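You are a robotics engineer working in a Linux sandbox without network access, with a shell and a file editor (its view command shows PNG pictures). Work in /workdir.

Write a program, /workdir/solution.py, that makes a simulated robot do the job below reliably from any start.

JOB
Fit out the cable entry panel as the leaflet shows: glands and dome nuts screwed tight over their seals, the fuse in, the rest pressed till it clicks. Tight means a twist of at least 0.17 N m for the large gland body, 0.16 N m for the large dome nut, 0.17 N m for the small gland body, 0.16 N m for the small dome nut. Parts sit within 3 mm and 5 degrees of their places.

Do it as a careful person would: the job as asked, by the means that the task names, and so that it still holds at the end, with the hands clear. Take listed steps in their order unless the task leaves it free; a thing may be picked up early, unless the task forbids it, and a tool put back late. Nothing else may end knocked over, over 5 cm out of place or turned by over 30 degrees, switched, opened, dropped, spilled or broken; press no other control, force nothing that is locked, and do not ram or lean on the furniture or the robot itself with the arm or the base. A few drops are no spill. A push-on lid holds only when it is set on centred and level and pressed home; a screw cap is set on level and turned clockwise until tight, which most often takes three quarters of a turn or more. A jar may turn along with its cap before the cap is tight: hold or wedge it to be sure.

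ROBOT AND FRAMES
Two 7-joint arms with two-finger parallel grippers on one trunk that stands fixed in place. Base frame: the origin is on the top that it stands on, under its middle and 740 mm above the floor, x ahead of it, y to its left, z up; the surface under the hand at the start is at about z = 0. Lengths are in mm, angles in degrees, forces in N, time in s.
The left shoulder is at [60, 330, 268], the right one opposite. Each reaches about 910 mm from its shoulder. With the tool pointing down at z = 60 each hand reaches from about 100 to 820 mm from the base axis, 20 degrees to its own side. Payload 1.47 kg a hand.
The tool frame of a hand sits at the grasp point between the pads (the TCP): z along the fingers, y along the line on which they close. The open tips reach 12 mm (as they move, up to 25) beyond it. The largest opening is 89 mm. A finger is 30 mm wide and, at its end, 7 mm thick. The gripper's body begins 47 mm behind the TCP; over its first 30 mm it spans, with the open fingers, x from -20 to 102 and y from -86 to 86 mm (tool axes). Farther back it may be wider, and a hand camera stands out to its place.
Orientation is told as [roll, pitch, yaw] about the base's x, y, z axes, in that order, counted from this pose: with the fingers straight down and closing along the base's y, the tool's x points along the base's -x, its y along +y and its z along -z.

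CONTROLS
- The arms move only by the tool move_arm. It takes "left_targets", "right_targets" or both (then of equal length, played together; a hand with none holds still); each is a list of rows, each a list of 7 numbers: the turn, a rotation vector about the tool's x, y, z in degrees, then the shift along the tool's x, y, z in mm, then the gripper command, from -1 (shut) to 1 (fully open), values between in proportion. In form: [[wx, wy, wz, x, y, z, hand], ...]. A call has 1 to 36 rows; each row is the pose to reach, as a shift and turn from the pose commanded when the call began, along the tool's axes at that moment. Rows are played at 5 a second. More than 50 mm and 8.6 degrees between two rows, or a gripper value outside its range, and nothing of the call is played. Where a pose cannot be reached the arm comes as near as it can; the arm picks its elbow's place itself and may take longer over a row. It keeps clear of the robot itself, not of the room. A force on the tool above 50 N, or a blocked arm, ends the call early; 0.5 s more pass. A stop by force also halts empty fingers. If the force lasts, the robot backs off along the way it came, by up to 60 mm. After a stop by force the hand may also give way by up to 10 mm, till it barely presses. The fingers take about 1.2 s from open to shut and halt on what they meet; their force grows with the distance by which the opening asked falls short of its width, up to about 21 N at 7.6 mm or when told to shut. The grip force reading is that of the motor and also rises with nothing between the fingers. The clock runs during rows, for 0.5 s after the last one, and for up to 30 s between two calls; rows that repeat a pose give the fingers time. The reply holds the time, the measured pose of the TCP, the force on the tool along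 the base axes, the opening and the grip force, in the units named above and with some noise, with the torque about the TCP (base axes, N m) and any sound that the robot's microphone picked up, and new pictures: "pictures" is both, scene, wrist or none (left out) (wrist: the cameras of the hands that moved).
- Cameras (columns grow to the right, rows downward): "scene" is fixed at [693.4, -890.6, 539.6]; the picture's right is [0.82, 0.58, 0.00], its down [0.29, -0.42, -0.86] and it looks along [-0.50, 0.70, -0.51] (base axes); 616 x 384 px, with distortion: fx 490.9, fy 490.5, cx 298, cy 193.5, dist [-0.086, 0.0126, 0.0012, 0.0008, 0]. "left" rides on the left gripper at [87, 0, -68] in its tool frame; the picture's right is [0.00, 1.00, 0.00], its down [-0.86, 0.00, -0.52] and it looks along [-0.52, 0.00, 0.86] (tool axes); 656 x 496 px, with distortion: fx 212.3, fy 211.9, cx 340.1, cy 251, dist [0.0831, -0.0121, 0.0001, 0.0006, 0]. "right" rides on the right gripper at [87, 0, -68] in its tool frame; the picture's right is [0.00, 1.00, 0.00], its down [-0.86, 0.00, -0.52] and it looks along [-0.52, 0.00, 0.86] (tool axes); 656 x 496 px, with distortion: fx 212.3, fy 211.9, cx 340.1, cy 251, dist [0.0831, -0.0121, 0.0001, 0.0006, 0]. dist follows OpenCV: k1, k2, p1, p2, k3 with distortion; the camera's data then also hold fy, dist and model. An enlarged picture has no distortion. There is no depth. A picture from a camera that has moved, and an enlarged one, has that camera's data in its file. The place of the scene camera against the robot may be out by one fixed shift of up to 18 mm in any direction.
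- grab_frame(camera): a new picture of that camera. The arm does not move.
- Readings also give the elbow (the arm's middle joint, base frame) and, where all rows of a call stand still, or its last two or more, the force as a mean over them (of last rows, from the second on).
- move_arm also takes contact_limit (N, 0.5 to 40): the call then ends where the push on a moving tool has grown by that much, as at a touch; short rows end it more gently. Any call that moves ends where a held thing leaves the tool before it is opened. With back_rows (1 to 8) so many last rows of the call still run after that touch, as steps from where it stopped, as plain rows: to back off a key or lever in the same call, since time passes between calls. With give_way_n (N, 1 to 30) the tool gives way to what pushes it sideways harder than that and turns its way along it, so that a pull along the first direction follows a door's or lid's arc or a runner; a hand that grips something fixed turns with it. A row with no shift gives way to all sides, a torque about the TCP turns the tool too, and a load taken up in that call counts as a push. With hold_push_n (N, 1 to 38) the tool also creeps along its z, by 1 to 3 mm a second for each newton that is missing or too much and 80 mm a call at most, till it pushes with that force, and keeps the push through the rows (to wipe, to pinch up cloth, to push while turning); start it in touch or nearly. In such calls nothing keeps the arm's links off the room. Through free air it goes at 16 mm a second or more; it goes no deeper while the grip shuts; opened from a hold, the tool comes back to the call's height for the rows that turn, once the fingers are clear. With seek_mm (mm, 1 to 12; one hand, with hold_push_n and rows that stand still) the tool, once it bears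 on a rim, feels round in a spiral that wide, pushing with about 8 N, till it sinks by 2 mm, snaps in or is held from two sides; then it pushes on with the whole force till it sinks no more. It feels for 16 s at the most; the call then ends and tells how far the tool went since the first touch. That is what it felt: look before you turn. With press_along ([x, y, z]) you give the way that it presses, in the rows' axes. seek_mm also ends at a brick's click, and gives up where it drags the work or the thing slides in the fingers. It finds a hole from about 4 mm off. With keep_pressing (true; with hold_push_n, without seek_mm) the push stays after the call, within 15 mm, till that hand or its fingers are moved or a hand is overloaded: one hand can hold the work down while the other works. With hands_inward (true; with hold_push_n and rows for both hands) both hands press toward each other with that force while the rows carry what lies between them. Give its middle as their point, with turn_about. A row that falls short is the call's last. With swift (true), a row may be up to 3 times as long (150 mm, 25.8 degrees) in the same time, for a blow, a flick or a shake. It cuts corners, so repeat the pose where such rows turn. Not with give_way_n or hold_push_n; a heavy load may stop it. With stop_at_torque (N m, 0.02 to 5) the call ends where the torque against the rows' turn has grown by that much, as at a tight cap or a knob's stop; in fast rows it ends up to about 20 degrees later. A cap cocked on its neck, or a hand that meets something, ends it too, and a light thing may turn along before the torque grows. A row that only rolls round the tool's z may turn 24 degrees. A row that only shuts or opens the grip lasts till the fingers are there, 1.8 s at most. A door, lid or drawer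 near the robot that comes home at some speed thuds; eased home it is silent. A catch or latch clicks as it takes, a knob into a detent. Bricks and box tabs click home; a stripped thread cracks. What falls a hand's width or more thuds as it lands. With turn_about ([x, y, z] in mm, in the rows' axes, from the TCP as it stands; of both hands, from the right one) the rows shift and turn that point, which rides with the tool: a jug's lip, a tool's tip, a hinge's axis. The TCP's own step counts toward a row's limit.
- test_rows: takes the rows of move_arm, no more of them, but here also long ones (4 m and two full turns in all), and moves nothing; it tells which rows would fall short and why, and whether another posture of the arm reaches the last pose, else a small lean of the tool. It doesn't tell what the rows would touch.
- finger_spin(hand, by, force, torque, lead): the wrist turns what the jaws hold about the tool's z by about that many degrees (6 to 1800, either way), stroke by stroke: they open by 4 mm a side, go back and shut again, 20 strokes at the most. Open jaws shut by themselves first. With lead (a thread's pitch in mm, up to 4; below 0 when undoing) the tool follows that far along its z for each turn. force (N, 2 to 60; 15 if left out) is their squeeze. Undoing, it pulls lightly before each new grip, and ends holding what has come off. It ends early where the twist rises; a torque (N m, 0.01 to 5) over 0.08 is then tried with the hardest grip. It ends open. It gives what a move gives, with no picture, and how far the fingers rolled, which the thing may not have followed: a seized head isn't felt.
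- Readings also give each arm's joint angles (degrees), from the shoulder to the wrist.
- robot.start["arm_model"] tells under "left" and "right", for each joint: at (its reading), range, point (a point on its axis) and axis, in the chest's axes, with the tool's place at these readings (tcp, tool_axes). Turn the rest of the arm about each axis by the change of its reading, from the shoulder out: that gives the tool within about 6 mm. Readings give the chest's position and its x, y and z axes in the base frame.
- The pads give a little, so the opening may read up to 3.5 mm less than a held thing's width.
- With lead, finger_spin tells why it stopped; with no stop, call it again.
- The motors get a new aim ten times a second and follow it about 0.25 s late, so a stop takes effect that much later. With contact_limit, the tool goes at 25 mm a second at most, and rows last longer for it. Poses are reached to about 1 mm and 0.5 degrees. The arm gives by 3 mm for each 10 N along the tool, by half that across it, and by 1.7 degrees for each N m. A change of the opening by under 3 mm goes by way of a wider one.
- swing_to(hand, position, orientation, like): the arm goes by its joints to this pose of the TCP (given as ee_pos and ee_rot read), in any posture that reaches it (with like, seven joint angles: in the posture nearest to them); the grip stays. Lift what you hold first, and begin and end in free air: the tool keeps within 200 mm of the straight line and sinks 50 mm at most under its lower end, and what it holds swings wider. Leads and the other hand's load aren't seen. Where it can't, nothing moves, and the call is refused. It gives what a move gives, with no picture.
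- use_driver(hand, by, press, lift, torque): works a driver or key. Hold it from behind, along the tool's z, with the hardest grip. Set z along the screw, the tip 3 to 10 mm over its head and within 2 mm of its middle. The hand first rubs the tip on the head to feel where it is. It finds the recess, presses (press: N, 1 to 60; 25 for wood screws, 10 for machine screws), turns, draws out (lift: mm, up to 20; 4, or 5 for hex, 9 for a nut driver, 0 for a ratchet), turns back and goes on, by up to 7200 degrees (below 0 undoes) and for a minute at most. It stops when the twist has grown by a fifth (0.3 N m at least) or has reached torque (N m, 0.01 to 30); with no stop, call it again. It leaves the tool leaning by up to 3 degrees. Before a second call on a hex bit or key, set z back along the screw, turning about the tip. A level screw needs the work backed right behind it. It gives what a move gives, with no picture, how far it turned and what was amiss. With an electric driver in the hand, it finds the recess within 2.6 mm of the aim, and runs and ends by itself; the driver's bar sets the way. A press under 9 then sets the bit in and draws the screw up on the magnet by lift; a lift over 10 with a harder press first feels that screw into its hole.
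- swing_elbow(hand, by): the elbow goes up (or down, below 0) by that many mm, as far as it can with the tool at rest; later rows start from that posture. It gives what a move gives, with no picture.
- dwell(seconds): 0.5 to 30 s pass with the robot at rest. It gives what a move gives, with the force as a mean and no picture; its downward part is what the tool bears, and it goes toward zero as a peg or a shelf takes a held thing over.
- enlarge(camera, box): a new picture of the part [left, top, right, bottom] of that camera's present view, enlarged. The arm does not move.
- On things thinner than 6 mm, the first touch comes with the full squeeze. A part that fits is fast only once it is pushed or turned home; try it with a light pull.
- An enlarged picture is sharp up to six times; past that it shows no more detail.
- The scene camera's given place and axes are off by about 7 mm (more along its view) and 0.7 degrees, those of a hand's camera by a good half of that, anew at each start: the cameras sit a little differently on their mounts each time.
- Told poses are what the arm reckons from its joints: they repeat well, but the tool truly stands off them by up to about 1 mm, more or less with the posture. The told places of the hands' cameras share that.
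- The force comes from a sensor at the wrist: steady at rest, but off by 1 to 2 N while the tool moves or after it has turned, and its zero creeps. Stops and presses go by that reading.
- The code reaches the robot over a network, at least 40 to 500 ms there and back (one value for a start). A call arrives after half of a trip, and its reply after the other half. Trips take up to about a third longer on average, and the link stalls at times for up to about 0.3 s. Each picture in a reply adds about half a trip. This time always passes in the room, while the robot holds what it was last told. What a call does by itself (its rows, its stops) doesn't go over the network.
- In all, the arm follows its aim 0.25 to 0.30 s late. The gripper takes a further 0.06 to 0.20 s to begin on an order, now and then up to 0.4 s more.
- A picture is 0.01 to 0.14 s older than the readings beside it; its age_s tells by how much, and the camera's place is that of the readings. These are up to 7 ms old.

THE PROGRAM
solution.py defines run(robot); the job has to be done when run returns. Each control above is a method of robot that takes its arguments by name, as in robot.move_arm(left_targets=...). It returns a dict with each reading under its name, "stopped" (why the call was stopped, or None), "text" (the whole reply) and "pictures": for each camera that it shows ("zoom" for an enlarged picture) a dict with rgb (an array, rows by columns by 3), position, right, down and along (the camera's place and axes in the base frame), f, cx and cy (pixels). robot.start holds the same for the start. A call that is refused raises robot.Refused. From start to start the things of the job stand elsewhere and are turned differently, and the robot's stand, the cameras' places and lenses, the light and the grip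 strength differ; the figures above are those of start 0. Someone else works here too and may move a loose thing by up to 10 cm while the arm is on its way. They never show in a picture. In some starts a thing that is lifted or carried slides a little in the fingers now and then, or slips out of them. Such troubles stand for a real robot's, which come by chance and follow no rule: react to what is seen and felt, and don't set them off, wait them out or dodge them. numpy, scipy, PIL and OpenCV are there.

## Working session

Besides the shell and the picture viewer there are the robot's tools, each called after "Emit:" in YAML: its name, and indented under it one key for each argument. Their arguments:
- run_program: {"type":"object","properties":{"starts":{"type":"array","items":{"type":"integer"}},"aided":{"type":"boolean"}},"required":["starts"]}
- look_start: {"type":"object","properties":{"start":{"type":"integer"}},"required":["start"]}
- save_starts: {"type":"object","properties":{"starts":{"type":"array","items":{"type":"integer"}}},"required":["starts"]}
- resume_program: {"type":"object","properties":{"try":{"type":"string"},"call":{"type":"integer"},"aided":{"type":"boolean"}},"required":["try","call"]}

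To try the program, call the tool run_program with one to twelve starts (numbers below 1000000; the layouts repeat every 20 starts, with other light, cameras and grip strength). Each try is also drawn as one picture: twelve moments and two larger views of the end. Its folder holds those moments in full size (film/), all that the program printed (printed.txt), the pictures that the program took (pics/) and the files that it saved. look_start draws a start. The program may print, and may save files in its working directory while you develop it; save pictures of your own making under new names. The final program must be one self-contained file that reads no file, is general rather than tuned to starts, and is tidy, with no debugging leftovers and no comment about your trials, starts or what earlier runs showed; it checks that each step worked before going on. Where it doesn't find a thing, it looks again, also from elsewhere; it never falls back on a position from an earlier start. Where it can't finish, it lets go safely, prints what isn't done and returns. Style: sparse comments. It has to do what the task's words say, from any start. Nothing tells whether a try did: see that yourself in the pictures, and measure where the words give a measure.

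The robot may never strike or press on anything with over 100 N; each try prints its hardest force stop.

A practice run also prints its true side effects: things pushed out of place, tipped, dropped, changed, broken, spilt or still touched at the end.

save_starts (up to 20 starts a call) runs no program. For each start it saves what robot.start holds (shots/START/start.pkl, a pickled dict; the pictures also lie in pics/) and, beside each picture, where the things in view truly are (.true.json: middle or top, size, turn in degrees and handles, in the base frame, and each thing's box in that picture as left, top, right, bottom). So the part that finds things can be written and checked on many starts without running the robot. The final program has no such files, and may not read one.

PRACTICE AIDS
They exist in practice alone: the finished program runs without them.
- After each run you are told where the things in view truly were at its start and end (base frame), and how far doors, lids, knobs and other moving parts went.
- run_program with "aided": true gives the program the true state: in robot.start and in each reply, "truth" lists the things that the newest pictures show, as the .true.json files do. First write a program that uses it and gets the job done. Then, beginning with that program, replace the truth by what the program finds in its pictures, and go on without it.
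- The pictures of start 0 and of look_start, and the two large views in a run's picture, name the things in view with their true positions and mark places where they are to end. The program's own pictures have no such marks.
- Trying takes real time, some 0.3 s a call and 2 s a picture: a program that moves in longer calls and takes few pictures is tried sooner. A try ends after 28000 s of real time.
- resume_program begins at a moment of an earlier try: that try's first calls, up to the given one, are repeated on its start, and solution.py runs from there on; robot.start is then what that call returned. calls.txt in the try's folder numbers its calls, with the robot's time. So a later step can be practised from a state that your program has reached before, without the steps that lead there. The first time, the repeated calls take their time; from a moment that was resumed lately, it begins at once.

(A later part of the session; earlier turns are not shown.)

```bash
cd /workdir; cat src/e_parts.py src/f_room.py src/h_cell.py
```

```text
# ---------------------------------------------------------------- the parts

def gland_body(thread, flats, neck, bore):
    solids = lathe((0, thread), (8, thread)) + prism(8, 18, hexagon(flats)) + lathe((18, neck), (30, neck))
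    return Shape(solids, [(30, bore), (0, bore - 2.5)], 60)


def dome_nut(flats, bore):
    solids = prism(0, 13, hexagon(flats)) + lathe((13, flats / 2), (16.4, flats / 2), (20.7, flats / 2 - 4.1))
    return Shape(solids, [(20.7, bore + 0.7), (20, bore), (0, flats / 2 - 2.7)], 60)


def seal(radius, bore):
    return Shape(lathe((0, radius), (20.5, radius), (22, radius - 1.5)), [(21, bore)])


def inlet():
    corner = np.array([[18, 12], [16, 14]])
    flange = np.vstack([corner, corner[::-1] * [-1, 1], -corner, corner[::-1] * [1, -1]])
    pins = [(25, rectangle(1.1, 2) + centre) for centre in ([-7, -2], [7, -2], [0, 2])]
    return Shape(prism(0, 17, keyed(13.7, 9.6, 6)) + prism(17, 27, flange), [(27, keyed(12.5, 8.3, 5))] + pins, 360)


# Tips: how far above its foot a part is gripped. Entry, seat: its foot's height at the opening and when home.
Part = namedtuple("Part", "name kind shape tone tips hole entry seat")
REVERSIBLE = ("seal", "fuse")
BLACK, GREY = (-0.55, 0, 0), (0.45, 0, 0)
PARTS = [
    Part("large gland body", "body", gland_body(15.3, 37, 15.8, 12.7), BLACK, 10.5, "M32", 45, 37),
    Part("small gland body", "body", gland_body(12, 30, 12.2, 9.1), GREY, 10.5, "M25", 45, 37),
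    Part("red gland seal", "seal", seal(12.4, 7.9), (-0.1, 0.75, -0.25), 15.5, "M32", 68, 55),
    Part("blue gland seal", "seal", seal(8.9, 4.4), (0, -0.5, 0.45), 15.5, "M25", 68, 55),
    Part("large dome nut", "nut", dome_nut(37, 8.6), BLACK, 3, "M32", 77, 62),
    Part("small dome nut", "nut", dome_nut(30, 5.0), GREY, 3, "M25", 77, 62),
    Part("green indicator", "snap", Shape(lathe((0, 7.7), (20, 7.7), (20, 11), (28, 11), (28, 9.1), (35, 8.8))),
         (-0.3, -1.15, -0.6), 22.5, "ON", 45, 25),
    Part("mains inlet", "snap", inlet(), BLACK, 19.5, "230 V", 45, 29.5),
    Part("fuse holder", "snap", Shape(lathe((0, 6.3), (20, 6.3), (20, 10), (30.7, 10)), [(30.2, 3.4)]),
         (-0.25, 0.25, -0.14), 23, "FUSE", 45, 25),
    Part("white grommet", "snap", Shape(lathe((0, 10.7), (7, 10.7), (7, 15), (15, 15), (17, 13)), [(17, 6.9), (16, 5.9)]),
         (0.6, 0, 0), 9.5, "DATA", 45, 38),
    Part("fuse", "fuse", Shape(lathe((0, 3.1), (31.5, 3.1))), GREY, 24, "FUSE", 56, 34),
    Part("fuse cap", "cap", Shape(lathe((0, 7.9), (13.2, 7.9), (14, 7.1)), [(0, 3.4)]), (0.1, 0.5, -0.6), 3.5, "FUSE", 63, 56),
]


# ---------------------------------------------------------------- clearance

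Box = namedtuple("Box", "pose half rounding")


def block(pose, low, high, rounding=0.0):
    low, high = np.array(low, float), np.array(high, float)
    return Box(pose @ level((low + high) / 2), (high - low) / 2, rounding)


def column(pose, radius, height):
    return block(pose, [-radius, -radius, 0], [radius, radius, height], radius)


def solid_of(box):
    return Solid(*(box.pose(at_height(rectangle(*box.half[:2]), side * box.half[2])) for side in (-1, 1)))


def distance(box, points):
    """From each point to the box; below 0 inside."""
    pose, half, rounding = box
    x, y, z = np.moveaxis(np.abs((points - pose.p) @ pose.R) - half + [rounding, rounding, 0], -1, 0)
    side = np.hypot(np.maximum(x, 0), np.maximum(y, 0)) + np.minimum(np.maximum(x, y), 0) - rounding
    return np.hypot(np.maximum(side, 0), np.maximum(z, 0)) + np.minimum(np.maximum(side, z), 0)


def skin(low, high, spacing):
    points = grid(*[np.linspace(a, b, 2 + int((b - a) / spacing)) for a, b in zip(low, high)])
    return points[(np.isclose(points, low) | np.isclose(points, high)).any(1)]


def tip_reach(opening):
    """How far the finger tips stand out beyond the TCP."""
    return np.sqrt(55.0 ** 2 - (opening / 2 - 8.935) ** 2) - 30.04


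def finger_blocks(opening):
    """Opposite corners of the boxes that make up both fingers, in tool axes."""
    tip, y = tip_reach(opening), opening / 2
    half = [([-15, y, tip - 18], [15, y + 7.5, tip]), ([-15, y, tip - 48], [15, y + 15, tip - 18]),
            ([-15, y, tip - 100], [15, y + 41, tip - 48])]
    return half + [([a[0], -b[1], a[2]], [b[0], -a[1], b[2]]) for a, b in half]


HAND_BODY = np.vstack([skin([-38, -60, -170], [38, 60, -70], 26), skin([66, -18, -92], [108, 18, -47], 19),
                       skin([-45, -45, -290], [45, 45, -195], 46)])
GROUND = block(level([0, 0, 0]), [-2000, -2000, -50], [2000, 2000, 0])
TRUNK = [
    column(level([0, 0, 0]), 47, 86),
    block(level([0, 0, 0]), [-118, -31, 80], [78, 31, 106]),
    column(Pose(100 * UP, turn("y", -14)), 22, 700),
    column(level([60, 330, 0]), 66, 330),
    column(level([60, -330, 0]), 66, 330),
    column(level([0, 335, 0]), 48, 90),
    column(level([0, -335, 0]), 48, 90),
]


def hand_points(opening):
    fingers = [skin(low, high, 9 if high[2] > 0 else 16) for low, high in finger_blocks(opening)]
    return np.vstack(fingers + [HAND_BODY])


def fixture_boxes(panel):
    boxes = [block(panel, [-135, -60, -45], [135, 60, 0]), block(panel, [-157, -56, -45], [157, 56, -1]),
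             block(panel, [-184, -13, -45], [184, 13, -36])]
    for end in (-1, 1):
        clamp = panel @ level([143 * end, 0, 0])
        boxes += [block(clamp, [-18, -15, 0], [18, 15, 4.5]), column(clamp @ level([4 * end, 0, 0]), 6, 9)]
    return boxes


def leaflet_boxes(leaflet):
    sheet = leaflet @ Pose(np.zeros(3), turn("x", -27))
    return [block(sheet, [-213, -2, 0], [213, 172, 299]), block(leaflet, [-900, 290, 0], [900, 400, 900])]


def clearances(boxes, poses, points):
    """The least distance of the hand's points from each box (rows) in each pose (columns)."""
    cloud = np.stack([pose(points) for pose in poses])
    return np.array([distance(box, cloud).min(1) for box in boxes])


# ---------------------------------------------------------------- the work place

MAX_TWIST = 165.0
SURVEY = [(430, -10, 0), (430, -55, 0), (430, -90, 0), (430, 35, 0)]


class Cell:
    """The working arm with what it knows of its surroundings."""

    def __init__(self, robot):
        self.robot = robot
        self.arm = self.panel = self.leaflet = self.rack = None
        self.things, self.suspects, self.fitted, self.first_views = [], [], [], []

    def fixtures(self):
        return TRUNK + fixture_boxes(self.panel) + leaflet_boxes(self.leaflet)

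    def boxes(self, without=None):
        """All obstacles, but for one loose thing or what is fitted in one hole."""
        boxes = self.fixtures() + [thing.box() for thing in self.things if thing is not without]
        boxes += [column(pose, part.shape.radius, part.shape.height) for part, pose in self.fitted if part.hole != without]
        return boxes if self.rack is None else boxes + [rack_box(self.rack)]

    def look(self, points, without=None):
        """A close-up of the points that knows what may hide them."""
        view = self.arm.close_up(points)
        boxes = view.fingers + ([] if self.rack is None else [rack_box(self.rack)])
        view.screens = [solid_of(box) for box in boxes + fixture_boxes(self.panel.shifted(-0.6 * UP))[:2]]
        for part, pose in self.fitted:
            if part is not without and np.linalg.norm(pose.p - points.mean(0)) < 90:
                view.screens += part.shape.placed(pose)
        return view

    def handiest(self, hands, *limits, **options):
        return [hands[k] for k in self.ranking(hands, *limits, **options)]

    def ranking(self, hands, opening, without=None, twist=None, least=0.3, costs=0):
        """Which hand poses leave room all round, in order of how much, and of how little the wrist must turn."""
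        arm, boxes, points = self.arm, self.boxes(without) + [GROUND], hand_points(opening)
        gaps = np.min([clearances(boxes, [hand.shifted(z * UP) for hand in hands], points) for z in (0, 40, 90)], axis=0)
        twists = np.array([arm.twist(hand) for hand in hands])
        wrists = np.array([np.linalg.norm((hand([0, 0, -280]) - arm.shoulder)[:2]) for hand in hands])
        cost = (np.clip(8 - gaps[:-1], 0, None) ** 2).sum(0) + np.clip(215 - wrists, 0, None) / 3
        cost += np.abs(twists - (arm.wound() if twist is None else twist)) / 40 + [abs(180 - hand.tilt) / 10 for hand in hands]
        cost += np.clip(np.abs(twists) - 135, 0, None) / 5 if twist is None else 0
        # The robot itself refuses what would touch its own body.
        possible = (gaps[len(TRUNK):].min(0) > least) & (np.abs(twists) <= MAX_TWIST) & (wrists > 183)
        return [k for k in np.argsort(cost + costs) if possible[k]]

    def routes(self, goal):
        """Ways to a pose, lowest first: up, across straight or in an arc, and down."""
        arm = self.arm
        ends = arm.aim, goal
        twists = arm.wound(), arm.twist(goal)
        leans = [hanging(pose.p, pose.yaw).inverse() @ pose for pose in ends]
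        radii = [np.linalg.norm((pose.p - arm.shoulder)[:2]) for pose in ends]
        lowest = max(pose.p[2] for pose in ends)
        shares = np.linspace(0, 1, 200)

        def between(first, last):
            return np.linspace(first, last, len(shares))

        angles = np.radians(between(*(arm.azimuth(pose.p) for pose in ends)))
        ways = [between(arm.aim.p, goal.p)[:, :2] - arm.shoulder[:2]]
        for pull in (0, 70, 140, -90):
            ways.append((between(*radii) - pull * np.sin(np.pi * shares))[:, None] * np.c_[np.cos(angles), np.sin(angles)])
        for z in [lowest] + [z for z in (125, 150, 190, 250, 330) if z > lowest + 10]:
            for way in ways:
                if np.linalg.norm(way, axis=1).min() < min(*radii, 230) - 15:
                    continue
                turns = np.hypot(np.diff(bearing(way.T) + between(*twists)), leans[0].apart(leans[1]) / len(shares))
                cost = np.r_[0, np.cumsum(np.maximum(np.linalg.norm(np.diff(way, axis=0), axis=1) / 45, turns / 8) + 1e-6)]
                across = [arm.posed(arm.shoulder + [*(np.interp(share, shares, axis) for axis in way.T), z],
                                    np.interp(share, [0, 1], twists)) @ leans[0].toward(leans[1], share)
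                          for share in np.interp(np.linspace(0, cost[-1], int(cost[-1]) + 2), cost, shares)]
                up = arm.line(across[0]) if z > arm.aim.p[2] + 3 else []
                down = arm.line(goal, start=across[-1]) if z > goal.p[2] + 0.01 else []
                yield up, across[1:], down

    def way_to(self, goal, load=None, onward=None):
        """The first clear way to the goal from which the arm can also go on straight to the onward pose."""
        arm, boxes = self.arm, self.boxes() + [GROUND]
        points = hand_points(arm.opening) if load is None else np.vstack([hand_points(arm.opening), load])
        ends = clearances(boxes, [arm.aim, goal], points).min(1)
        margins = np.minimum(12.0, ends - 0.25 * np.abs(ends) - 0.5)
        sequel = [] if onward is None else arm.line(onward, start=goal)
        refusals = 0
        for up, across, down in self.routes(goal):
            poses = up + across + down
            between = [a.toward(b, 0.5) for a, b in zip([arm.aim] + poses, poses)]
            if (clearances(boxes, poses + between, points).min(1) >= margins).all():
                if arm.reaches(poses + sequel):
                    trace("  way to", goal.p, arm.twist(goal), "at", across[0].p[2])
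                    return poses
                refusals += 1
                if refusals > 5:
                    break
        trace("  no way to", goal.p, arm.twist(goal), refusals)
        return None

    def travel(self, goal, onward=None):
        way = self.way_to(goal, onward=onward)
        return way is not None and self.arm.glide(way)

    def straighten(self):
        """Lifts the hand high. If leaning it has left the arm in a twisted posture, that is undone."""
        arm = self.arm
        if arm.aim.p[2] < 335:
            arm.lift(340 - arm.aim.p[2], 45)
        if arm.aim.tilt < 150 or abs(wrap(arm.sign * arm.joints[6] - arm.twist(arm.aim))) > 50:
            arm.swing(arm.shoulder + 430 * unit((arm.aim.p - arm.shoulder) * [1, 1, 0]) + 340 * UP)

    def overhead(self, radius, azimuth, twist):
        """Swings high above everything to a survey pose and takes a picture."""
        arm = self.arm
        self.straighten()
        goal = arm.posed(arm.shoulder + level([0, 0, 340], arm.sign * azimuth)([radius, 0, 0]), twist)
        for up, across, down in self.routes(goal):
            if arm.reaches(up + across + down):
                arm.glide(up + across + down)
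                break
        return arm.picture()

    def choose_arm(self):
        """Takes the arm nearer to the panel and lifts the other out of the way."""
        arms = [Arm(self.robot, side) for side in ("left", "right")]
        panel = find_panel([View(picture) for picture in self.robot.start["pictures"].values()])
        for arm in arms:
            arm.go(Pose(np.r_[arm.aim.p[:2], 380.0], arm.aim.R))
        for twist in (0, 90, -90):
            if panel is None:
                for arm in arms:
                    arm.roll(arm.wound() - twist, rest=1)
                scene = View(self.robot.grab_frame(camera="scene")["pictures"]["scene"])
                panel = find_panel([arm.picture() for arm in arms] + [scene])
        if panel is None:
            raise Trouble("the panel was not found")
        self.arm, idle = sorted(arms, key=lambda arm: np.linalg.norm(panel.p - arm.shoulder))
        outward = unit((idle.aim.p - idle.shoulder) * [1, 1, 0])
        idle.go(Pose(idle.shoulder + 330 * outward + 780 * UP, spin(90 * np.cross(outward, UP)) @ idle.aim.R))

    def get_bearings(self):
        """Finds panel and leaflet and calibrates the hand camera on the panel's holes."""
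        arm = self.arm
        arm.jaws(0)
        views = [self.overhead(*pose) for pose in SURVEY]
        arm.lens.table = np.median([view.table_colour() for view in views], axis=0)
        for view in views:
            view.table = arm.lens.table
        for extra in ((360, -30, 90), (360, -30, -90), None):
            self.panel = find_panel(views)
            if self.panel is not None:
                arm.mount, self.panel, support = calibrate(views, self.panel)
                self.leaflet = find_leaflet(views, self.panel)
                if self.leaflet is not None and support > 0.4:
                    break
            if extra is None:
                raise Trouble("the panel and the leaflet could not be made out")
            views.append(self.overhead(*extra))
        corners = self.panel(at_height(rectangle(118, 68), 0))
        for z in (135, 170):
            near = []
            for twist in (-135, -45, 45, 135):
                goal = arm.posed(self.panel.p, twist)
                if self.travel(arm.posed(np.r_[goal([-50, 0, 0])[:2], z], twist)):
                    near.append(arm.close_up(corners))
            arm.mount, self.panel, support = calibrate(views + near, self.panel)
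            if len(near) > 2 and support > 0.6:
                for view in views:
                    view.remount(arm.mount)
                self.first_views = views
                self.rack, self.things = take_stock(views, self.fixtures(), self.panel.p)
                return
        raise Trouble("the hand camera could not be calibrated")

    def survey(self, poses):
        """Takes stock anew, and notes the places where something may have fallen."""
        self.straighten()
        self.arm.jaws(0)
        views = [self.overhead(*pose) for pose in poses]
        known, self.things, self.rack = self.things, [], None
        on_panel = things_on(self.panel, views, self.first_views, self.boxes()[len(self.fixtures()):])
        self.rack, self.things = take_stock(views, self.boxes(), self.panel.p)
        for thing in self.things:
            thing.stray = all(old.stray or np.linalg.norm(old.foot - thing.foot) > 8 for old in known) and not thing.racked
        self.suspects = on_panel + flat_things(views, self.boxes(), self.panel.p)
        trace("stock", len(self.things), [(thing.foot.round(), round(thing.doubt, 1)) for thing in self.things + self.suspects if thing.stray])
```

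```bash
cd /workdir; cat src/b_view.py src/d_shape.py src/g_table.py
```

```text
# ---------------------------------------------------------------- pictures

class View:
    """A picture with its camera. The mount error is a shift, a turn and a change of focal length."""

    def __init__(self, picture, mount=np.zeros(7), table=None):
        self.rgb = cv2.GaussianBlur(np.asarray(picture["rgb"], np.float32), (0, 0), 0.7)
        axes = np.array([picture[key] for key in ("right", "down", "along")], float).T
        self.told = Pose(np.array(picture["position"], float), axes)
        self.told_focal = np.array([picture["f"], picture.get("fy", picture["f"])], float)
        self.centre = np.array([picture["cx"], picture["cy"]], float)
        self.dist = np.array(picture.get("dist", np.zeros(5)), float)
        self.size = np.array(self.rgb.shape[1::-1])
        self.table = self.table_colour() if table is None else table
        self.hand, self.fingers, self.screens = None, [], []
        self.remount(mount)

    def remount(self, mount):
        self.pose = self.told @ Pose(mount[:3], spin(mount[3:6]))
        self.focal = self.told_focal * (1 + mount[6] / 100)

    def table_colour(self):
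        pixels = self.rgb[::4, ::4].reshape(-1, 3)
        green = (pixels[:, 1] > 1.25 * pixels[:, 0]) & (pixels[:, 1] > pixels[:, 2]) & (pixels[:, 1] > 50)
        return np.median(pixels[green], axis=0) if green.sum() > 50 else np.array([80.0, 125.0, 105.0])

    def project(self, points):
        local = (points - self.pose.p) @ self.pose.R
        depth = np.where(local[..., 2] > 0.4 * np.hypot(local[..., 0], local[..., 1]), local[..., 2], np.nan)
        x, y = local[..., 0] / depth, local[..., 1] / depth
        k1, k2, p1, p2, k3 = self.dist
        r2 = x * x + y * y
        k = 1 + r2 * (k1 + r2 * (k2 + r2 * k3))
        bent = [x * k + 2 * p1 * x * y + p2 * (r2 + 2 * x * x), y * k + p1 * (r2 + 2 * y * y) + 2 * p2 * x * y]
        return np.stack(bent, -1) * self.focal + self.centre

    def cast(self, pixels, z):
        k = np.array([[self.focal[0], 0, self.centre[0]], [0, self.focal[1], self.centre[1]], [0, 0, 1]])
        flat = cv2.undistortPoints(np.asarray(pixels, float).reshape(-1, 1, 2), k, self.dist)[:, 0]
        rays = np.c_[flat, np.ones(len(flat))] @ self.pose.R.T
        return self.pose.p + rays * ((z - self.pose.p[2]) / np.minimum(rays[:, 2], -1e-3))[:, None]

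    def pixel_size(self, point):
        return (point - self.pose.p) @ self.pose.R[:, 2] / self.focal[0]

    def sample(self, image, pixels):
        """Values of a float image at pixels; NaN outside the picture."""
        flat = np.nan_to_num(pixels.reshape(-1, 2), nan=-9.0).astype(np.float32)
        table = np.pad(flat, ((0, 1024 - len(flat) % 1024), (0, 0))).reshape(-1, 1024, 2)
        values = cv2.remap(image, table, None, cv2.INTER_LINEAR, borderValue=(np.nan,) * 4)
        return values.reshape(-1, *image.shape[2:])[:len(flat)].reshape(pixels.shape[:-1] + image.shape[2:])

    def at(self, image, points):
        return self.sample(image, self.project(points))

    @cached_property
    def tones(self):
        """Lightness, redness and blueness against the table top; 0 is neutral in the last two."""
        logs = np.log(self.rgb + 6) - np.log(self.table + 6).astype(np.float32)
        return np.dstack([logs.mean(2), logs[..., 0] - logs[..., 1] - 0.42, logs[..., 2] - logs[..., 1] - 0.16])

    @cached_property
    def matter(self):
        """From 0 where the green table shows to 1 where something else does."""
        light, red, blue = np.moveaxis(self.tones, 2, 0)
        green = -red / 0.42 * np.exp(np.clip(light, 0, 0.4))
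        signs = (0.75 - green) / 0.5, (-red - 0.65) / 0.2, (blue - 0.05) / 0.2, (-0.9 - light) / 0.4
        return np.clip(np.max(signs, axis=0), 0, 1)

    def edges(self, points, tangents, reach):
        """Looks across model edges, up to reach mm either way: where they show, their normals and contrast."""
        pixels = self.project(points)
        normals = unit(self.project(points + 0.1 * tangents) - pixels) @ [[0, -1], [1, 0]]
        span = max(2.5, reach / np.median(self.pixel_size(points)))
        steps = np.arange(-np.ceil(span) - 1, np.ceil(span) + 1.1, 0.5)
        profile = self.sample(self.rgb, pixels[:, None] + steps[:, None] * normals[:, None])
        slope = np.nan_to_num(np.linalg.norm(profile[:, 2:] - profile[:, :-2], axis=2))
        peaks = (slope[:, 1:-1] >= slope[:, :-2]) & (slope[:, 1:-1] > slope[:, 2:])
        steps = steps[2:-2]
        best = np.argmax(peaks * np.sqrt(slope[:, 1:-1]) * np.exp(-(steps / span) ** 2), axis=1)
        rows = np.arange(len(points))
        before, peak, after = (slope[rows, best + k] for k in range(3))
        offset = steps[best] + 0.25 * (after - before) / np.maximum(2 * peak - before - after, 1e-3)
        contrast = peak * peaks[rows, best] / np.sqrt(profile[rows, best + 2].mean(1) + 10)
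        seen = np.isfinite(profile).all(axis=(1, 2))
        return pixels + offset[:, None] * normals, normals, np.where(seen, contrast, np.nan)


def align(views, model, guess, spread, reaches, start=None):
    """Fits parameters so that a model's edges fall on those in the views.

    model(x, view) gives the visible edge points and tangents in the model's own frame and a function
    that turns parameters and such points into pixels. Returns the parameters and the share of edges found.
    """
    x, spread = np.array(guess if start is None else start, float), np.array(spread, float)
    free = np.flatnonzero(spread)
    support = 0.0
    for reach in reaches:
        matches = []
        for view in views:
            points, tangents, place = model(x, view)
            if len(points) > 5:
                world = place(x, points)
                found, normals, contrast = view.edges(world, place(x, points + tangents) - world, reach)
                seen = np.isfinite(contrast)
                matches.append((view, place, points[seen], found[seen], normals[seen], contrast[seen],
                                view.pixel_size(world[seen])))
        if sum(len(match[2]) for match in matches) < 10:
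            return x, 0.0

        def gaps(x):
            return np.concatenate([((view.project(place(x, points)) - found) * normals).sum(1) * scale
                                   for view, place, points, found, normals, _, scale in matches])

        trust = np.clip(np.concatenate([match[5] for match in matches]) - 0.2, 0, 1)
        noise = np.maximum(0.25 * reach, 0.5 * np.concatenate([match[6] for match in matches]))
        gap = gaps(x)
        slopes = np.stack([(gaps(x + 0.01 * np.eye(len(x))[k]) - gap) / 0.01 for k in free], 1)
        gap, slopes = np.nan_to_num(gap, nan=99.0), np.nan_to_num(slopes)
        step = np.zeros(len(free))
        for _ in range(6):
            # Neighbouring edge points share their errors, hence the 0.1.
            weights = 0.1 * trust / (1 + ((gap + slopes @ step) / noise / 1.5) ** 2) ** 2 / noise ** 2
            stiffness = slopes.T @ (weights[:, None] * slopes) + np.diag(spread[free] ** -2.0)
            step = np.linalg.solve(stiffness, (guess - x)[free] / spread[free] ** 2 - slopes.T @ (weights * gap))
        x[free] += step
        support = np.mean(np.clip(2 * trust, 0, 1) / (1 + ((gap + slopes @ step) / noise / 2) ** 4))
    return x, support


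# ---------------------------------------------------------------- shapes

class Solid:
    """The convex body between two rings of corners that run anticlockwise."""

    def __init__(self, low, high):
        self.low, self.high = low, high
        self.sides = unit(np.cross(np.roll(low, -1, axis=0) - low, high - low))
        axis = unit(high.mean(0) - low.mean(0))
        self.normals = np.vstack([self.sides, axis, -axis])
        self.offsets = (self.normals * np.vstack([low, high[0], low[0]])).sum(1)

    def hides(self, points, eye, margin):
        room = self.offsets + margin - points @ self.normals.T
        rate = (eye - points) @ self.normals.T
        share = room / np.where(rate == 0, 1e-9, rate)
        return np.where(rate >= 0, share, 1).min(1) > np.maximum(np.where(rate < 0, share, 0).max(1), 0)


def in_sight(points, eye, solids, margin):
    hidden = np.zeros(len(points), bool)
    for solid in solids:
        hidden |= solid.hides(points, eye, margin)
    return ~hidden


def lathe(*profile):
    rings = [at_height(polygon(radius), z) for z, radius in profile]
    return [Solid(low, high) for low, high in zip(rings, rings[1:]) if high[0, 2] > low[0, 2]]


def prism(low, high, outline):
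    return [Solid(at_height(outline, low), at_height(outline, high))]


def hexagon(across_flats):
    return polygon(across_flats / np.sqrt(3), 6)


class Shape:
    """A stack of solids standing on z = 0, with the rims of its openings. Period is its symmetry in degrees."""

    def __init__(self, solids, rims=(), period=0):
        self.solids, self.period = solids, period
        self.corners = np.vstack([np.vstack([solid.low, solid.high]) for solid in solids])
        self.height, self.radius = self.corners[:, 2].max(), np.linalg.norm(self.corners[:, :2], axis=1).max()
        self.spacing = min(1.5, self.radius / 8)
        rings = {ring.tobytes(): ring for solid in solids for ring in (solid.low, solid.high)}
        creases = [around(ring, self.spacing) for ring in rings.values()]
        creases += [along(s.low, s.high, self.spacing)[:2] for s in solids if len(s.low) < 10]
        self.creases = [np.vstack(column) for column in zip(*creases)]
        self.rims = [around(at_height(polygon(rim) if np.isscalar(rim) else rim, z), self.spacing) for z, rim in rims]
        volumes = [np.ptp(solid.low[:, 0]) * np.ptp(solid.low[:, 1]) * (solid.high - solid.low)[0, 2] for solid in solids]
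        self.middle = np.average([(solid.low + solid.high)[0, 2] / 2 for solid in solids], weights=volumes) * UP

    def outline(self, eye):
        """The edge points that an eye sees, and their tangents."""
        edges = [self.creases]
        for solid in self.solids:
            facing = (solid.sides * (eye - solid.low)).sum(1) > 0
            limb = facing != np.roll(facing, 1)
            if len(solid.low) >= 10 and limb.any():
                edges.append(along(solid.low[limb], solid.high[limb], self.spacing)[:2])
        points, tangents = (np.vstack(column) for column in zip(*edges))
        keep = in_sight(points, eye, self.solids, -0.05)
        keep &= np.linalg.norm(np.cross(tangents, unit(eye - points)), axis=1) > 0.35
        rims = [rim for rim in self.rims if (eye[2] > self.height if rim[0][0, 2] else eye[2] < 0)]
        return [np.vstack(column) for column in zip((points[keep], tangents[keep]), *rims)]

    def toppled(self):
        """The ways other than upright in which it can lie on a level floor, each tipped about the y axis."""
        rests = []
        for roll in (0, 90, 180, 270) if self.period == 360 else (90,):
            side = (self.corners - self.middle) @ turn("z", roll).T[:, ::2]
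            hull = cv2.convexHull(side.round(1).astype(np.float32))[:, 0].astype(float)
            for start, end in zip(hull, np.roll(hull, -1, axis=0)):
                length, way = np.linalg.norm(end - start), unit(end - start)
                tilt = round(bearing(way)) % 360
                if length > 4 and -2 < -start @ way < length + 2 and (0 < tilt < 180 or (tilt, roll) == (180, 90)):
                    tipped = turn("zy", [roll, tilt])
                    rests.append(Pose(-(tipped @ self.middle) * [1, 1, 0] - (self.corners @ tipped[2]).min() * UP, tipped))
        return rests

    def visible(self, pose, view):
        points, tangents = self.outline(pose.inverse()(view.pose.p))
        keep = in_sight(pose(points), view.pose.p, view.screens, 0.4)
        return points[keep], tangents[keep]

    def across(self, angle):
        """Its width between jaws that are turned against it by this angle."""
        return np.ptp(self.corners @ turn("z", angle)[:, 1])

    def placed(self, pose):
        return [Solid(pose(solid.low), pose(solid.high)) for solid in self.solids]

    def box(self, pose, margin):
        side = self.radius + margin
        return pose(grid([-side, side], [-side, side], [-margin / 2, self.height + margin / 2]))


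def standing_out(shape, pose, view):
    """1 if there is matter all along the inside of the shape's silhouette and bare table all along the outside."""
    mask = np.zeros(view.size[::-1], np.uint8)
    for solid in shape.placed(pose):
        pixels = np.nan_to_num(view.project(np.vstack([solid.low, solid.high])))
        cv2.fillConvexPoly(mask, cv2.convexHull(np.clip(pixels, -3000, 3000).astype(np.int32)), 1)
    inward, outward = (cv2.distanceTransform(side, cv2.DIST_L2, 5) * view.pixel_size(pose.p) for side in (mask, 1 - mask))
    inner, outer = (view.matter[(depth > 0.5) & (depth < 2.5)] for depth in (inward, outward))
    return inner.sum() / max(inner.size, 1) - outer.sum() / max(outer.size, 1)


def search(shape, views, poses, shifts, blur):
    """Among the poses, each moved by each of the shifts, the one whose outline best lies on edges."""
    scores = np.zeros((len(poses), len(shifts)))
    for view in views:
        sigma = blur / view.pixel_size(poses[0].p)
        smooth = cv2.GaussianBlur(view.rgb, (0, 0), sigma)
        gain = 2.5 * np.hypot(sigma, 1) / 8 / np.sqrt(smooth.mean(2, keepdims=True) + 10)
        slopes = [cv2.Sobel(smooth, -1, *order) * gain.astype(np.float32) for order in ((1, 0), (0, 1))]
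        for row, pose in zip(scores, poses):
            points, tangents = (array[::2] for array in shape.visible(pose, view))
            if len(points) < 5:
                continue
            normals = unit(view.project(pose(points + 0.1 * tangents)) - view.project(pose(points))) @ [[0, -1], [1, 0]]
            pixels = view.project(pose(points) + shifts[:, None])
            x, y = (view.sample(slope, pixels) for slope in slopes)
            across = np.linalg.norm(x * normals[:, :1] + y * normals[:, 1:], axis=2)
            lengthwise = np.linalg.norm(y * normals[:, :1] - x * normals[:, 1:], axis=2)
            row += np.nan_to_num(np.tanh(across / 2) - np.tanh(lengthwise / 2)).mean(1)
    pose, shift = np.unravel_index(scores.argmax(), scores.shape)
    return poses[pose].shifted(shifts[shift]), scores.max() / len(views)


def refine(shape, views, guess, spread, reaches=(1.5, 1, 0.6, 0.4), frame=None, start=None):
    """Fits a shape's pose. Spread is the doubt about the guess: three shifts and three turns of the frame."""
    frame = guess if frame is None else frame

    def pose_of(x):
        return frame @ Pose(x[:3], spin(x[3:])) @ frame.inverse() @ guess

    def model(x, view):
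        return *shape.visible(pose_of(x), view), lambda x, points: pose_of(x)(points)

    if start is not None:
        step = frame.inverse() @ start @ guess.inverse() @ frame
        start = np.r_[step.p, spin_of(step.R)]
    x, support = align(views, model, np.zeros(6), spread, reaches, start)
    return pose_of(x), support


# ---------------------------------------------------------------- what stands on the table

CELL = 2.0
RACK = Shape(prism(0, 16, rectangle(60, 20)), period=180)
SOCKETS = ([-40, 0, 4], [0, 0, 4], [40, 0, 4])


class Thing:
    """A loose thing as seen from high up, with the parts that it has turned out not to be."""

    def __init__(self, foot, radius, tone, doubt, stray=False):
        self.foot, self.radius, self.tone, self.doubt, self.stray = foot, radius, tone, doubt, stray
        self.racked = 0 < foot[2] < 10
        self.is_not = set()

    def box(self):
        return column(level(self.foot), self.radius + 3, 37 if self.racked or self.stray else 32)

    def unlike(self, part):
        colour = tone_gap(self.tone, part.tone)
        size = 0 if self.racked else abs(self.radius - 0.45 * part.shape.across(0)) / 6
        standing = colour + size + (self.racked != (part.shape.height > 30.5))
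        # A thing that was not there before may have fallen and lie in any way.
        return self.doubt + (min(standing, 0.5 + min(colour, 3) / 2) if self.stray else standing)


def tone_gap(a, b):
    return np.linalg.norm(np.subtract(a, b) / [0.5, 0.25, 0.25])


def rack_box(rack):
    return block(rack, [-60, -20, 0], [60, 20, 15.8])


def shroud(box):
    """Points all round a box."""
    ring = polygon(1, 24) @ turn("z", 7.5)[:2, :2]
    ring = box.rounding * ring + np.sign(ring) * (box.half[:2] - box.rounding)
    return box.pose(np.vstack([at_height(ring, z) for z in np.linspace(-1, 1, 12) * box.half[2]]))


def blind(view, boxes):
    """A picture that is NaN where the boxes are in the way, and 0 elsewhere."""
    mask = np.zeros(view.size[::-1], np.uint8)
    for box in boxes:
        pixels = view.project(shroud(box))
        pixels = pixels[np.isfinite(pixels).all(1)]
        if len(pixels) > 2:
            cv2.fillConvexPoly(mask, cv2.convexHull(np.clip(pixels, -3000, 3000).astype(np.int32)), 1)
    return np.where(cv2.dilate(mask, np.ones((3, 3))), np.nan, 0).astype(np.float32)


def disc(radius):
    return cv2.getStructuringElement(cv2.MORPH_ELLIPSE, (2 * round(radius / CELL) + 1,) * 2)


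def find_rack(taken, places):
    """The block with three sockets: the best match of its rectangle in the map of taken places."""
    offsets = at_height(grid(*[np.arange(-37, 38) * CELL] * 2), 0)
    best, best_score = None, 0.6
    for yaw in np.arange(0, 180, 3.0):
        gap = distance(block(level([0, 0, 0], yaw), [-60, -20, -99], [60, 20, 99]), offsets).reshape(75, 75)
        inside, border = gap < -1, (gap > 1) & (gap < 11)
        scores = cv2.filter2D(taken, -1, (inside / inside.sum() - border / border.sum()).astype(np.float32))
        if scores.max() > best_score:
            best, best_score = level(places[np.unravel_index(scores.argmax(), scores.shape)] * [1, 1, 0], yaw), scores.max()
    trace("rack", best, best_score)
    return best


def table_map(middle, z):
    steps = np.arange(-500, 501, CELL)
    return at_height(grid(middle[0] + steps, middle[1] + steps), z).reshape(len(steps), len(steps), 3)


def take_stock(views, boxes, middle):
    """Carves away all places where some view shows bare table. Returns the rack and the things that are left."""
    places = table_map(middle, 10)
    blinds = [blind(view, boxes + view.fingers) for view in views]
    seen = np.array([view.at(view.matter + mask, places) for view, mask in zip(views, blinds)])
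    taken = np.nan_to_num(np.fmin.reduce(seen)) > 0.4
    taken &= (np.linalg.norm(places - middle, axis=2) < 500) & (places[..., 0] > -90)
    for box in boxes:
        taken[taken] = distance(box, places[taken]) > 3
    taken = ndimage.binary_fill_holes(cv2.morphologyEx(taken.astype(np.uint8), cv2.MORPH_CLOSE, disc(4)))
    tones = [view.tones + mask[..., None] for view, mask in zip(views, blinds)]

    def thing_at(foot, radius, z):
        points = foot + at_height(np.vstack([polygon(0.55 * radius, 12), polygon(0.8 * radius, 12)]), z)
        samples = np.vstack([view.at(tone, points) for view, tone in zip(views, tones)] + [np.zeros(3)])
        doubt = max(0.0, np.linalg.norm(foot - middle) - 380, 20 - foot[0]) / 60
        return Thing(foot, radius, np.nanmedian(samples, axis=0), doubt)

    things = []
    rack = find_rack(taken.astype(np.float32), places)
    if rack is not None:
        things += [thing_at(rack(socket), radius, 30) for socket, radius in zip(SOCKETS, (8, 3, 8))]
        taken &= distance(rack_box(rack), places) > 5
    depth = cv2.GaussianBlur(ndimage.distance_transform_edt(taken) * CELL, (0, 0), 1)
    while depth.max() > 4 and len(things) < 60:
        peak = np.unravel_index(depth.argmax(), depth.shape)
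        radius, reach = depth[peak] + 0.7, np.linalg.norm(places - places[peak], axis=2)
        centre = places[(reach < radius + 4) & taken].mean(0)
        things.append(thing_at(centre * [1, 1, 0], radius, 12))
        depth[reach < radius + 9] = 0
    return rack, things


def patches(maps, places, floor, views):
    """Things where all of the maps, or all but one or two, show something."""
    lowest = np.sort(maps, axis=0)[:3]
    signal = cv2.GaussianBlur(np.nansum(lowest, axis=0) / np.maximum(np.isfinite(lowest).sum(0), 2), (0, 0), 1.5)
    things = []
    while signal.max() > 0.35 and len(things) < 6:
        near = np.linalg.norm(places - places[np.unravel_index(signal.argmax(), signal.shape)], axis=2) < 28
        centre = np.average(places[near], axis=0, weights=signal[near] ** 3)
        samples = np.vstack([view.at(view.tones, centre + at_height(polygon(3, 6), 0)) for view in views] + [np.zeros(3)])
        things.append(Thing(np.r_[centre[:2], floor], 16, np.nanmedian(samples, axis=0), 1.5 - signal.max(), True))
        signal[np.linalg.norm(places - centre, axis=2) < 32] = 0
    return things


def flat_things(views, boxes, middle):
    """What may lie on the table and is too low to be carved out."""
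    places = table_map(middle, 3)
    maps = np.array([view.at(view.matter + blind(view, boxes + view.fingers), places) for view in views])
    maps[:, (np.linalg.norm(places - middle, axis=2) > 450) | (places[..., 0] < 0)] = 0
    return patches(maps, places, 0, views)


def things_on(panel, views, first_views, boxes):
    """What may lie on the panel, going by pictures from the same places that were taken while it was bare."""
    places = panel(at_height(grid(np.arange(-80, 81) * CELL, np.arange(-30, 31) * CELL), 6)).reshape(161, 61, 3)
    maps = [np.full(places.shape[:2], np.nan)]
    for view, first in zip(views, first_views):
        if view.pose.apart(first.pose) < 6:
            change = view.at(view.tones + blind(view, boxes + view.fingers)[..., None], places) - first.at(first.tones, places)
            change -= np.median(np.nan_to_num(change), axis=(0, 1))
            maps.append(np.clip(np.linalg.norm(change, axis=2) / 0.3, 0, 1))
    return patches(np.array(maps), places, PANEL_TOP, views)
```

```bash
cd /workdir; cat dev/hooks.py dev/mode.py dev/x5.py dev/build.sh dev/ctx.sh dev/ed.py; cat dev/vis.py; ls runs | tail -20
```

```text
# ---- dev hooks
import pickle, builtins, time
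LOG=open('log.txt','w'); DEV={'t':0,'truth':{},'n':0,'data':[]}
def fmt(x):
    if isinstance(x,Arm):
        a=x; ex=[l[:130] for l in DEV.get('text','').split('\n') if not l.startswith(('left_','right_','t:','chest','left joints','right joints','stopped','stops so'))]
        return f"p{fmt(a.pose.p)} e{fmt(a.pose.p-a.aim.p)} yaw{a.pose.yaw%360:.1f} F{fmt(a.force)} M{a.moment[2]:.2f} o{a.opening} q7 {a.joints[6]} {a.stopped[:18]+a.stopped[28:90]} {ex or ''}"
    if isinstance(x,Pose): return f"<{fmt(x.p)} y{wrap(x.yaw):.1f} t{min(x.tilt,180-x.tilt):.1f}>"
    if isinstance(x,(np.ndarray,np.floating,float)): return str(np.round(np.asarray(x,float),2).tolist()).replace(', ',',')
    if isinstance(x,(list,tuple)): return '['+','.join(fmt(v) for v in x)+']'
    if isinstance(x,dict): return '{'+','.join(f'{k}:{fmt(v)}' for k,v in x.items())+'}' if x else ''
    return str(x)
def trace(*a): builtins.print(f"{DEV['t']:.0f}",*map(fmt,a),file=LOG,flush=True)
def keep(kind,*a):
    if kind=='reply':
        r=a[1]; DEV['t']=r['t']; DEV['text']=r['text']
        for t in r.get('truth') or []: DEV['truth'][t['name']]=t
    if kind=='picture':
        DEV['n']+=1; DEV['last']=dict(a[1],position=a[2].told.p); DEV['arm']=a[0]; DEV['view']=a[2]
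    if kind=='case':
        pickle.dump(dict(zip(('tag','name','extra'),a),picture=DEV['last'],mount=DEV['arm'].mount,table=DEV['arm'].lens.table,hand=tuple(DEV['view'].hand),opening=DEV['arm'].opening,truth=DEV['truth'].get(a[1]),t=DEV['t']),open('cases.pkl','ab'))
    if kind=='setup':
        c=a[0]; arm=c.arm
        pickle.dump(dict(mount=arm.mount,panel=tuple(c.panel),leaflet=tuple(c.leaflet),truth=dict(DEV['truth']),side=arm.side,table=arm.lens.table,opening=0),open('setup.pkl','wb'))
    if kind=='fitted' and a[1].kind in('body','nut') and DEV['truth']:
        a[0].arm.picture(); trace(' YAWS',{n[:9]:t['yaw'] for n,t in DEV['truth'].items() if 'body' in n or 'nut' in n})
    if kind=='end' and 'END' in globals(): END(a[0])
def truth(part,pose):
    t=DEV['truth'].get(part.name)
    if not t or DEV.get('seen',{}).get(part.name)!=DEV['n']: return ''
    h=t['size'][2]; e=pose([0,0,h/2])-t['centre']
    return f"TRUTH e{fmt(e)} foot{t['foot_top_z'][0]} yaw{t['yaw']} eyaw{wrap(pose.yaw-t['yaw'],part.shape.period or 1e-9):.1f} tilt{t['tilt']}"
class Spy:
    def __init__(s,r): s.r=r; s.start=r.start; s.Refused=r.Refused
    def __getattr__(s,n):
        f=getattr(s.r,n)
        def g(**k):
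            r=f(**k)
            for t in r.get('truth') or []: DEV['truth'][t['name']]=t; DEV.setdefault('seen',{})[t['name']]=DEV['n']+(n in('enlarge','grab_frame'))
            if n=='test_rows' and 'fall short' in r['text']: trace('   test:',r['text'][:150])
            return r
        return g
def chosen(robot):
    return PARTS

def run(robot):
    robot = Spy(robot); job = Job(robot); job.choose_arm(); job.get_bearings(); keep('setup', job); arm = job.arm
    rng = np.random.default_rng(int(abs(arm.mount[0]) * 1e5))
    todo = {PARTS[k].name for k in rng.permutation(12)[:4]}
    carry, survey = job.carry, job.survey
    def bad_carry(part, poses):
        if part.name not in todo: return carry(part, poses)
        todo.discard(part.name); glide, rows = arm.glide, arm.rows
        def bad_rows(poses, opening=None):
            r = rows(poses, opening); arm.rows = rows
            for row in r[min(rng.integers(3, 10), len(r) - 3):]: row[6] = float(min(1, (job.width + 25) / 44.4 - 1))
            return r
        def bad_glide(way):
            arm.glide = glide; arm.rows = bad_rows; ok = glide(way); arm.jaws(0); trace('FORCED', part.name); return ok
        arm.glide = bad_glide
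        return carry(part, poses)
    def seen_survey(poses):
        n = DEV['n']; S = []; over = job.overhead
        def overhead(*a):
            v = over(*a); S.append(dict(picture=DEV['last'], hand=tuple(v.hand), opening=arm.opening)); return v
        job.overhead = overhead; survey(poses); job.overhead = over
        t = DEV['truth'][job.part.name]; trace('NOW', job.part.name, t['centre'], t['tilt'], job.panel.inverse()(t['centre']).round(), 'seen' if DEV.get('seen', {}).get(job.part.name, 0) > n else 'unseen')
        pickle.dump(dict(t=DEV['t'], views=S, truth=dict(DEV['truth']), name=job.part.name, fitted=[(p.name, tuple(q)) for p, q in job.fitted]), open('surveys.pkl', 'ab'))
    job.carry, job.survey = bad_carry, seen_survey
    pickle.dump([dict(rgb=v.rgb.astype(np.uint8), told=tuple(v.told), hand=tuple(v.hand)) for v in job.first_views], open('first.pkl', 'wb'))
    failed = set()
    for part in PARTS:
        if part.hole in failed: continue
        t0 = DEV['t']; forced = part.name in todo
        try: job.fit(part); trace('RESULT ok', part.name, forced, round(DEV['t'] - t0))
        except (Trouble, Setback, robot.Refused) as e:
            trace('RESULT FAIL', part.name, forced, e); failed.add(part.hole); print('FAIL', part.name, e)
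            if job.held is not None: arm.jaws(60); job.held = None
            arm.lift(60)
    job.withdraw(); print(job.doubts)
#!/bin/bash
# build.sh [experiment.py]
cd /workdir; cat src/[a-y]_*.py dev/hooks.py dev/mode.py ${1:-src/z_run.py} > solution.py; python3 -c "import ast;ast.parse(open('solution.py').read())"
#!/bin/bash
# ctx.sh run pattern before after [nth]
f=/workdir/runs/$1/log.txt; n=$(grep -n "$2" $f | sed -n "${5:-1}p" | cut -d: -f1); sed -n "$((n-$3)),$((n+$4))p" $f | sed -E 's/stopped in row ([0-9]+) ?\(?:? ?d?\)?:?/ST\1/; s/the force on the tool changed by as much as was asked; the/touch/; s/ +/ /g; s/contact_limit/cl/' | cut -c1-${W:-190}
def sub(f,a,b):
    f='/workdir/src/'+f if '/' not in f else f
    s=open(f).read(); assert s.count(a)==1,(f,s.count(a),a); open(f,'w').write(s.replace(a,b))
def between(f,a,b,new):
    f='/workdir/src/'+f if '/' not in f else f
    s=open(f).read(); assert s.count(a)==1,(f,s.count(a),a); i=s.index(a); j=s.index(b,i+1) if b else len(s); open(f,'w').write(s[:i]+new+s[j:])
import sys,glob,pickle,json,time,os
import numpy as np
from PIL import Image
sys.path.insert(0,'/workdir/dev')
def fmt(x):
    if isinstance(x,(np.ndarray,np.floating,float)): return str(np.round(np.asarray(x,float),2).tolist()).replace(', ',',')
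    if isinstance(x,(list,tuple)): return '['+','.join(fmt(v) for v in x)+']'
    return str(x)
QUIET=[False]
def trace(*a):
    if not QUIET[0]: print(*map(fmt,a))
def keep(*a,**k): pass
def truth(*a): return ""
for f in sorted(glob.glob('/workdir/src/[a-y]_*.py')): exec(compile(open(f).read(),f,'exec'))
def load(f):
    d=json.load(open(f.replace('.png','.json'))); d['rgb']=np.array(Image.open(f).convert('RGB')); return d
def canvas(v): return np.ascontiguousarray(np.clip(v.rgb,0,255).astype(np.uint8))
def dots(im,uv,c=(255,0,255),r=0):
    for u in uv:
        if np.isfinite(u).all() and abs(u).max()<5000: cv2.circle(im,(int(round(u[0])),int(round(u[1]))),r,c,-1)
def sheet(ims,cols,scale=1,out='/workdir/v/a.png'):
    h=max(i.shape[0] for i in ims); w=max(i.shape[1] for i in ims)
    ims=[np.pad(i,((0,h-i.shape[0]),(0,w-i.shape[1]),(0,0))) for i in ims]; ims+=[ims[0]*0]*(-len(ims)%cols)
    big=np.vstack([np.hstack(ims[i:i+cols]) for i in range(0,len(ims),cols)])
    if scale!=1: big=cv2.resize(big,None,fx=scale,fy=scale,interpolation=cv2.INTER_AREA if scale<1 else cv2.INTER_CUBIC)
    Image.fromarray(big).save(out)
def label(im,t,y=14): cv2.putText(im,t,(3,y),0,.5,(255,255,0),1,cv2.LINE_AA); return im
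def cases(pattern):
    out=[]
    for f in sorted(glob.glob(f'/workdir/runs/{pattern}/cases.pkl')):
        with open(f,'rb') as h:
            while True:
                try: c=pickle.load(h)
                except EOFError: break
                c['run']=f.split('/')[-2]; c['hand']=Pose(*c['hand']); out.append(c)
    return out
def view(c): return View(c['picture'],c['mount'],c['table'])
PART={p.name:p for p in PARTS}
SEAT=Pose(np.array([87,0,-68.]),np.array([[0,1,0],[-.857,0,-.515],[-.515,0,.857]]).T)
def tile(v,items,size=380,pad=1.5,mid=None,rad=None):
    sh,P=items[0]; im=canvas(v); mid=P([0,0,sh.height/2]) if mid is None else mid; c=v.project(mid); s=(rad or max(sh.radius,sh.height/2)*pad)/v.pixel_size(mid)
    A=np.array([[1,0,s-c[0]],[0,1,s-c[1]]])*size/2/s
    im=cv2.warpAffine(im,A,(size,size),flags=cv2.INTER_CUBIC); im=(255*(im/255.)**.7).astype(np.uint8)
    for (sh,P),col in zip(items,[(255,0,255),(255,255,0),(0,255,255)]): dots(im,v.project(P(sh.visible(P,v)[0]))@A[:,:2].T+A[:,2],col,1)
    return im
024_start140
024_start147
024_start150
025_start160
025_start161
025_start163
025_start165
026_start0
027_start180
027_start181
027_start182
027_start183
027_start184
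027_start185
027_start186
027_start187
027_start188
027_start189
027_start190
027_start191
```

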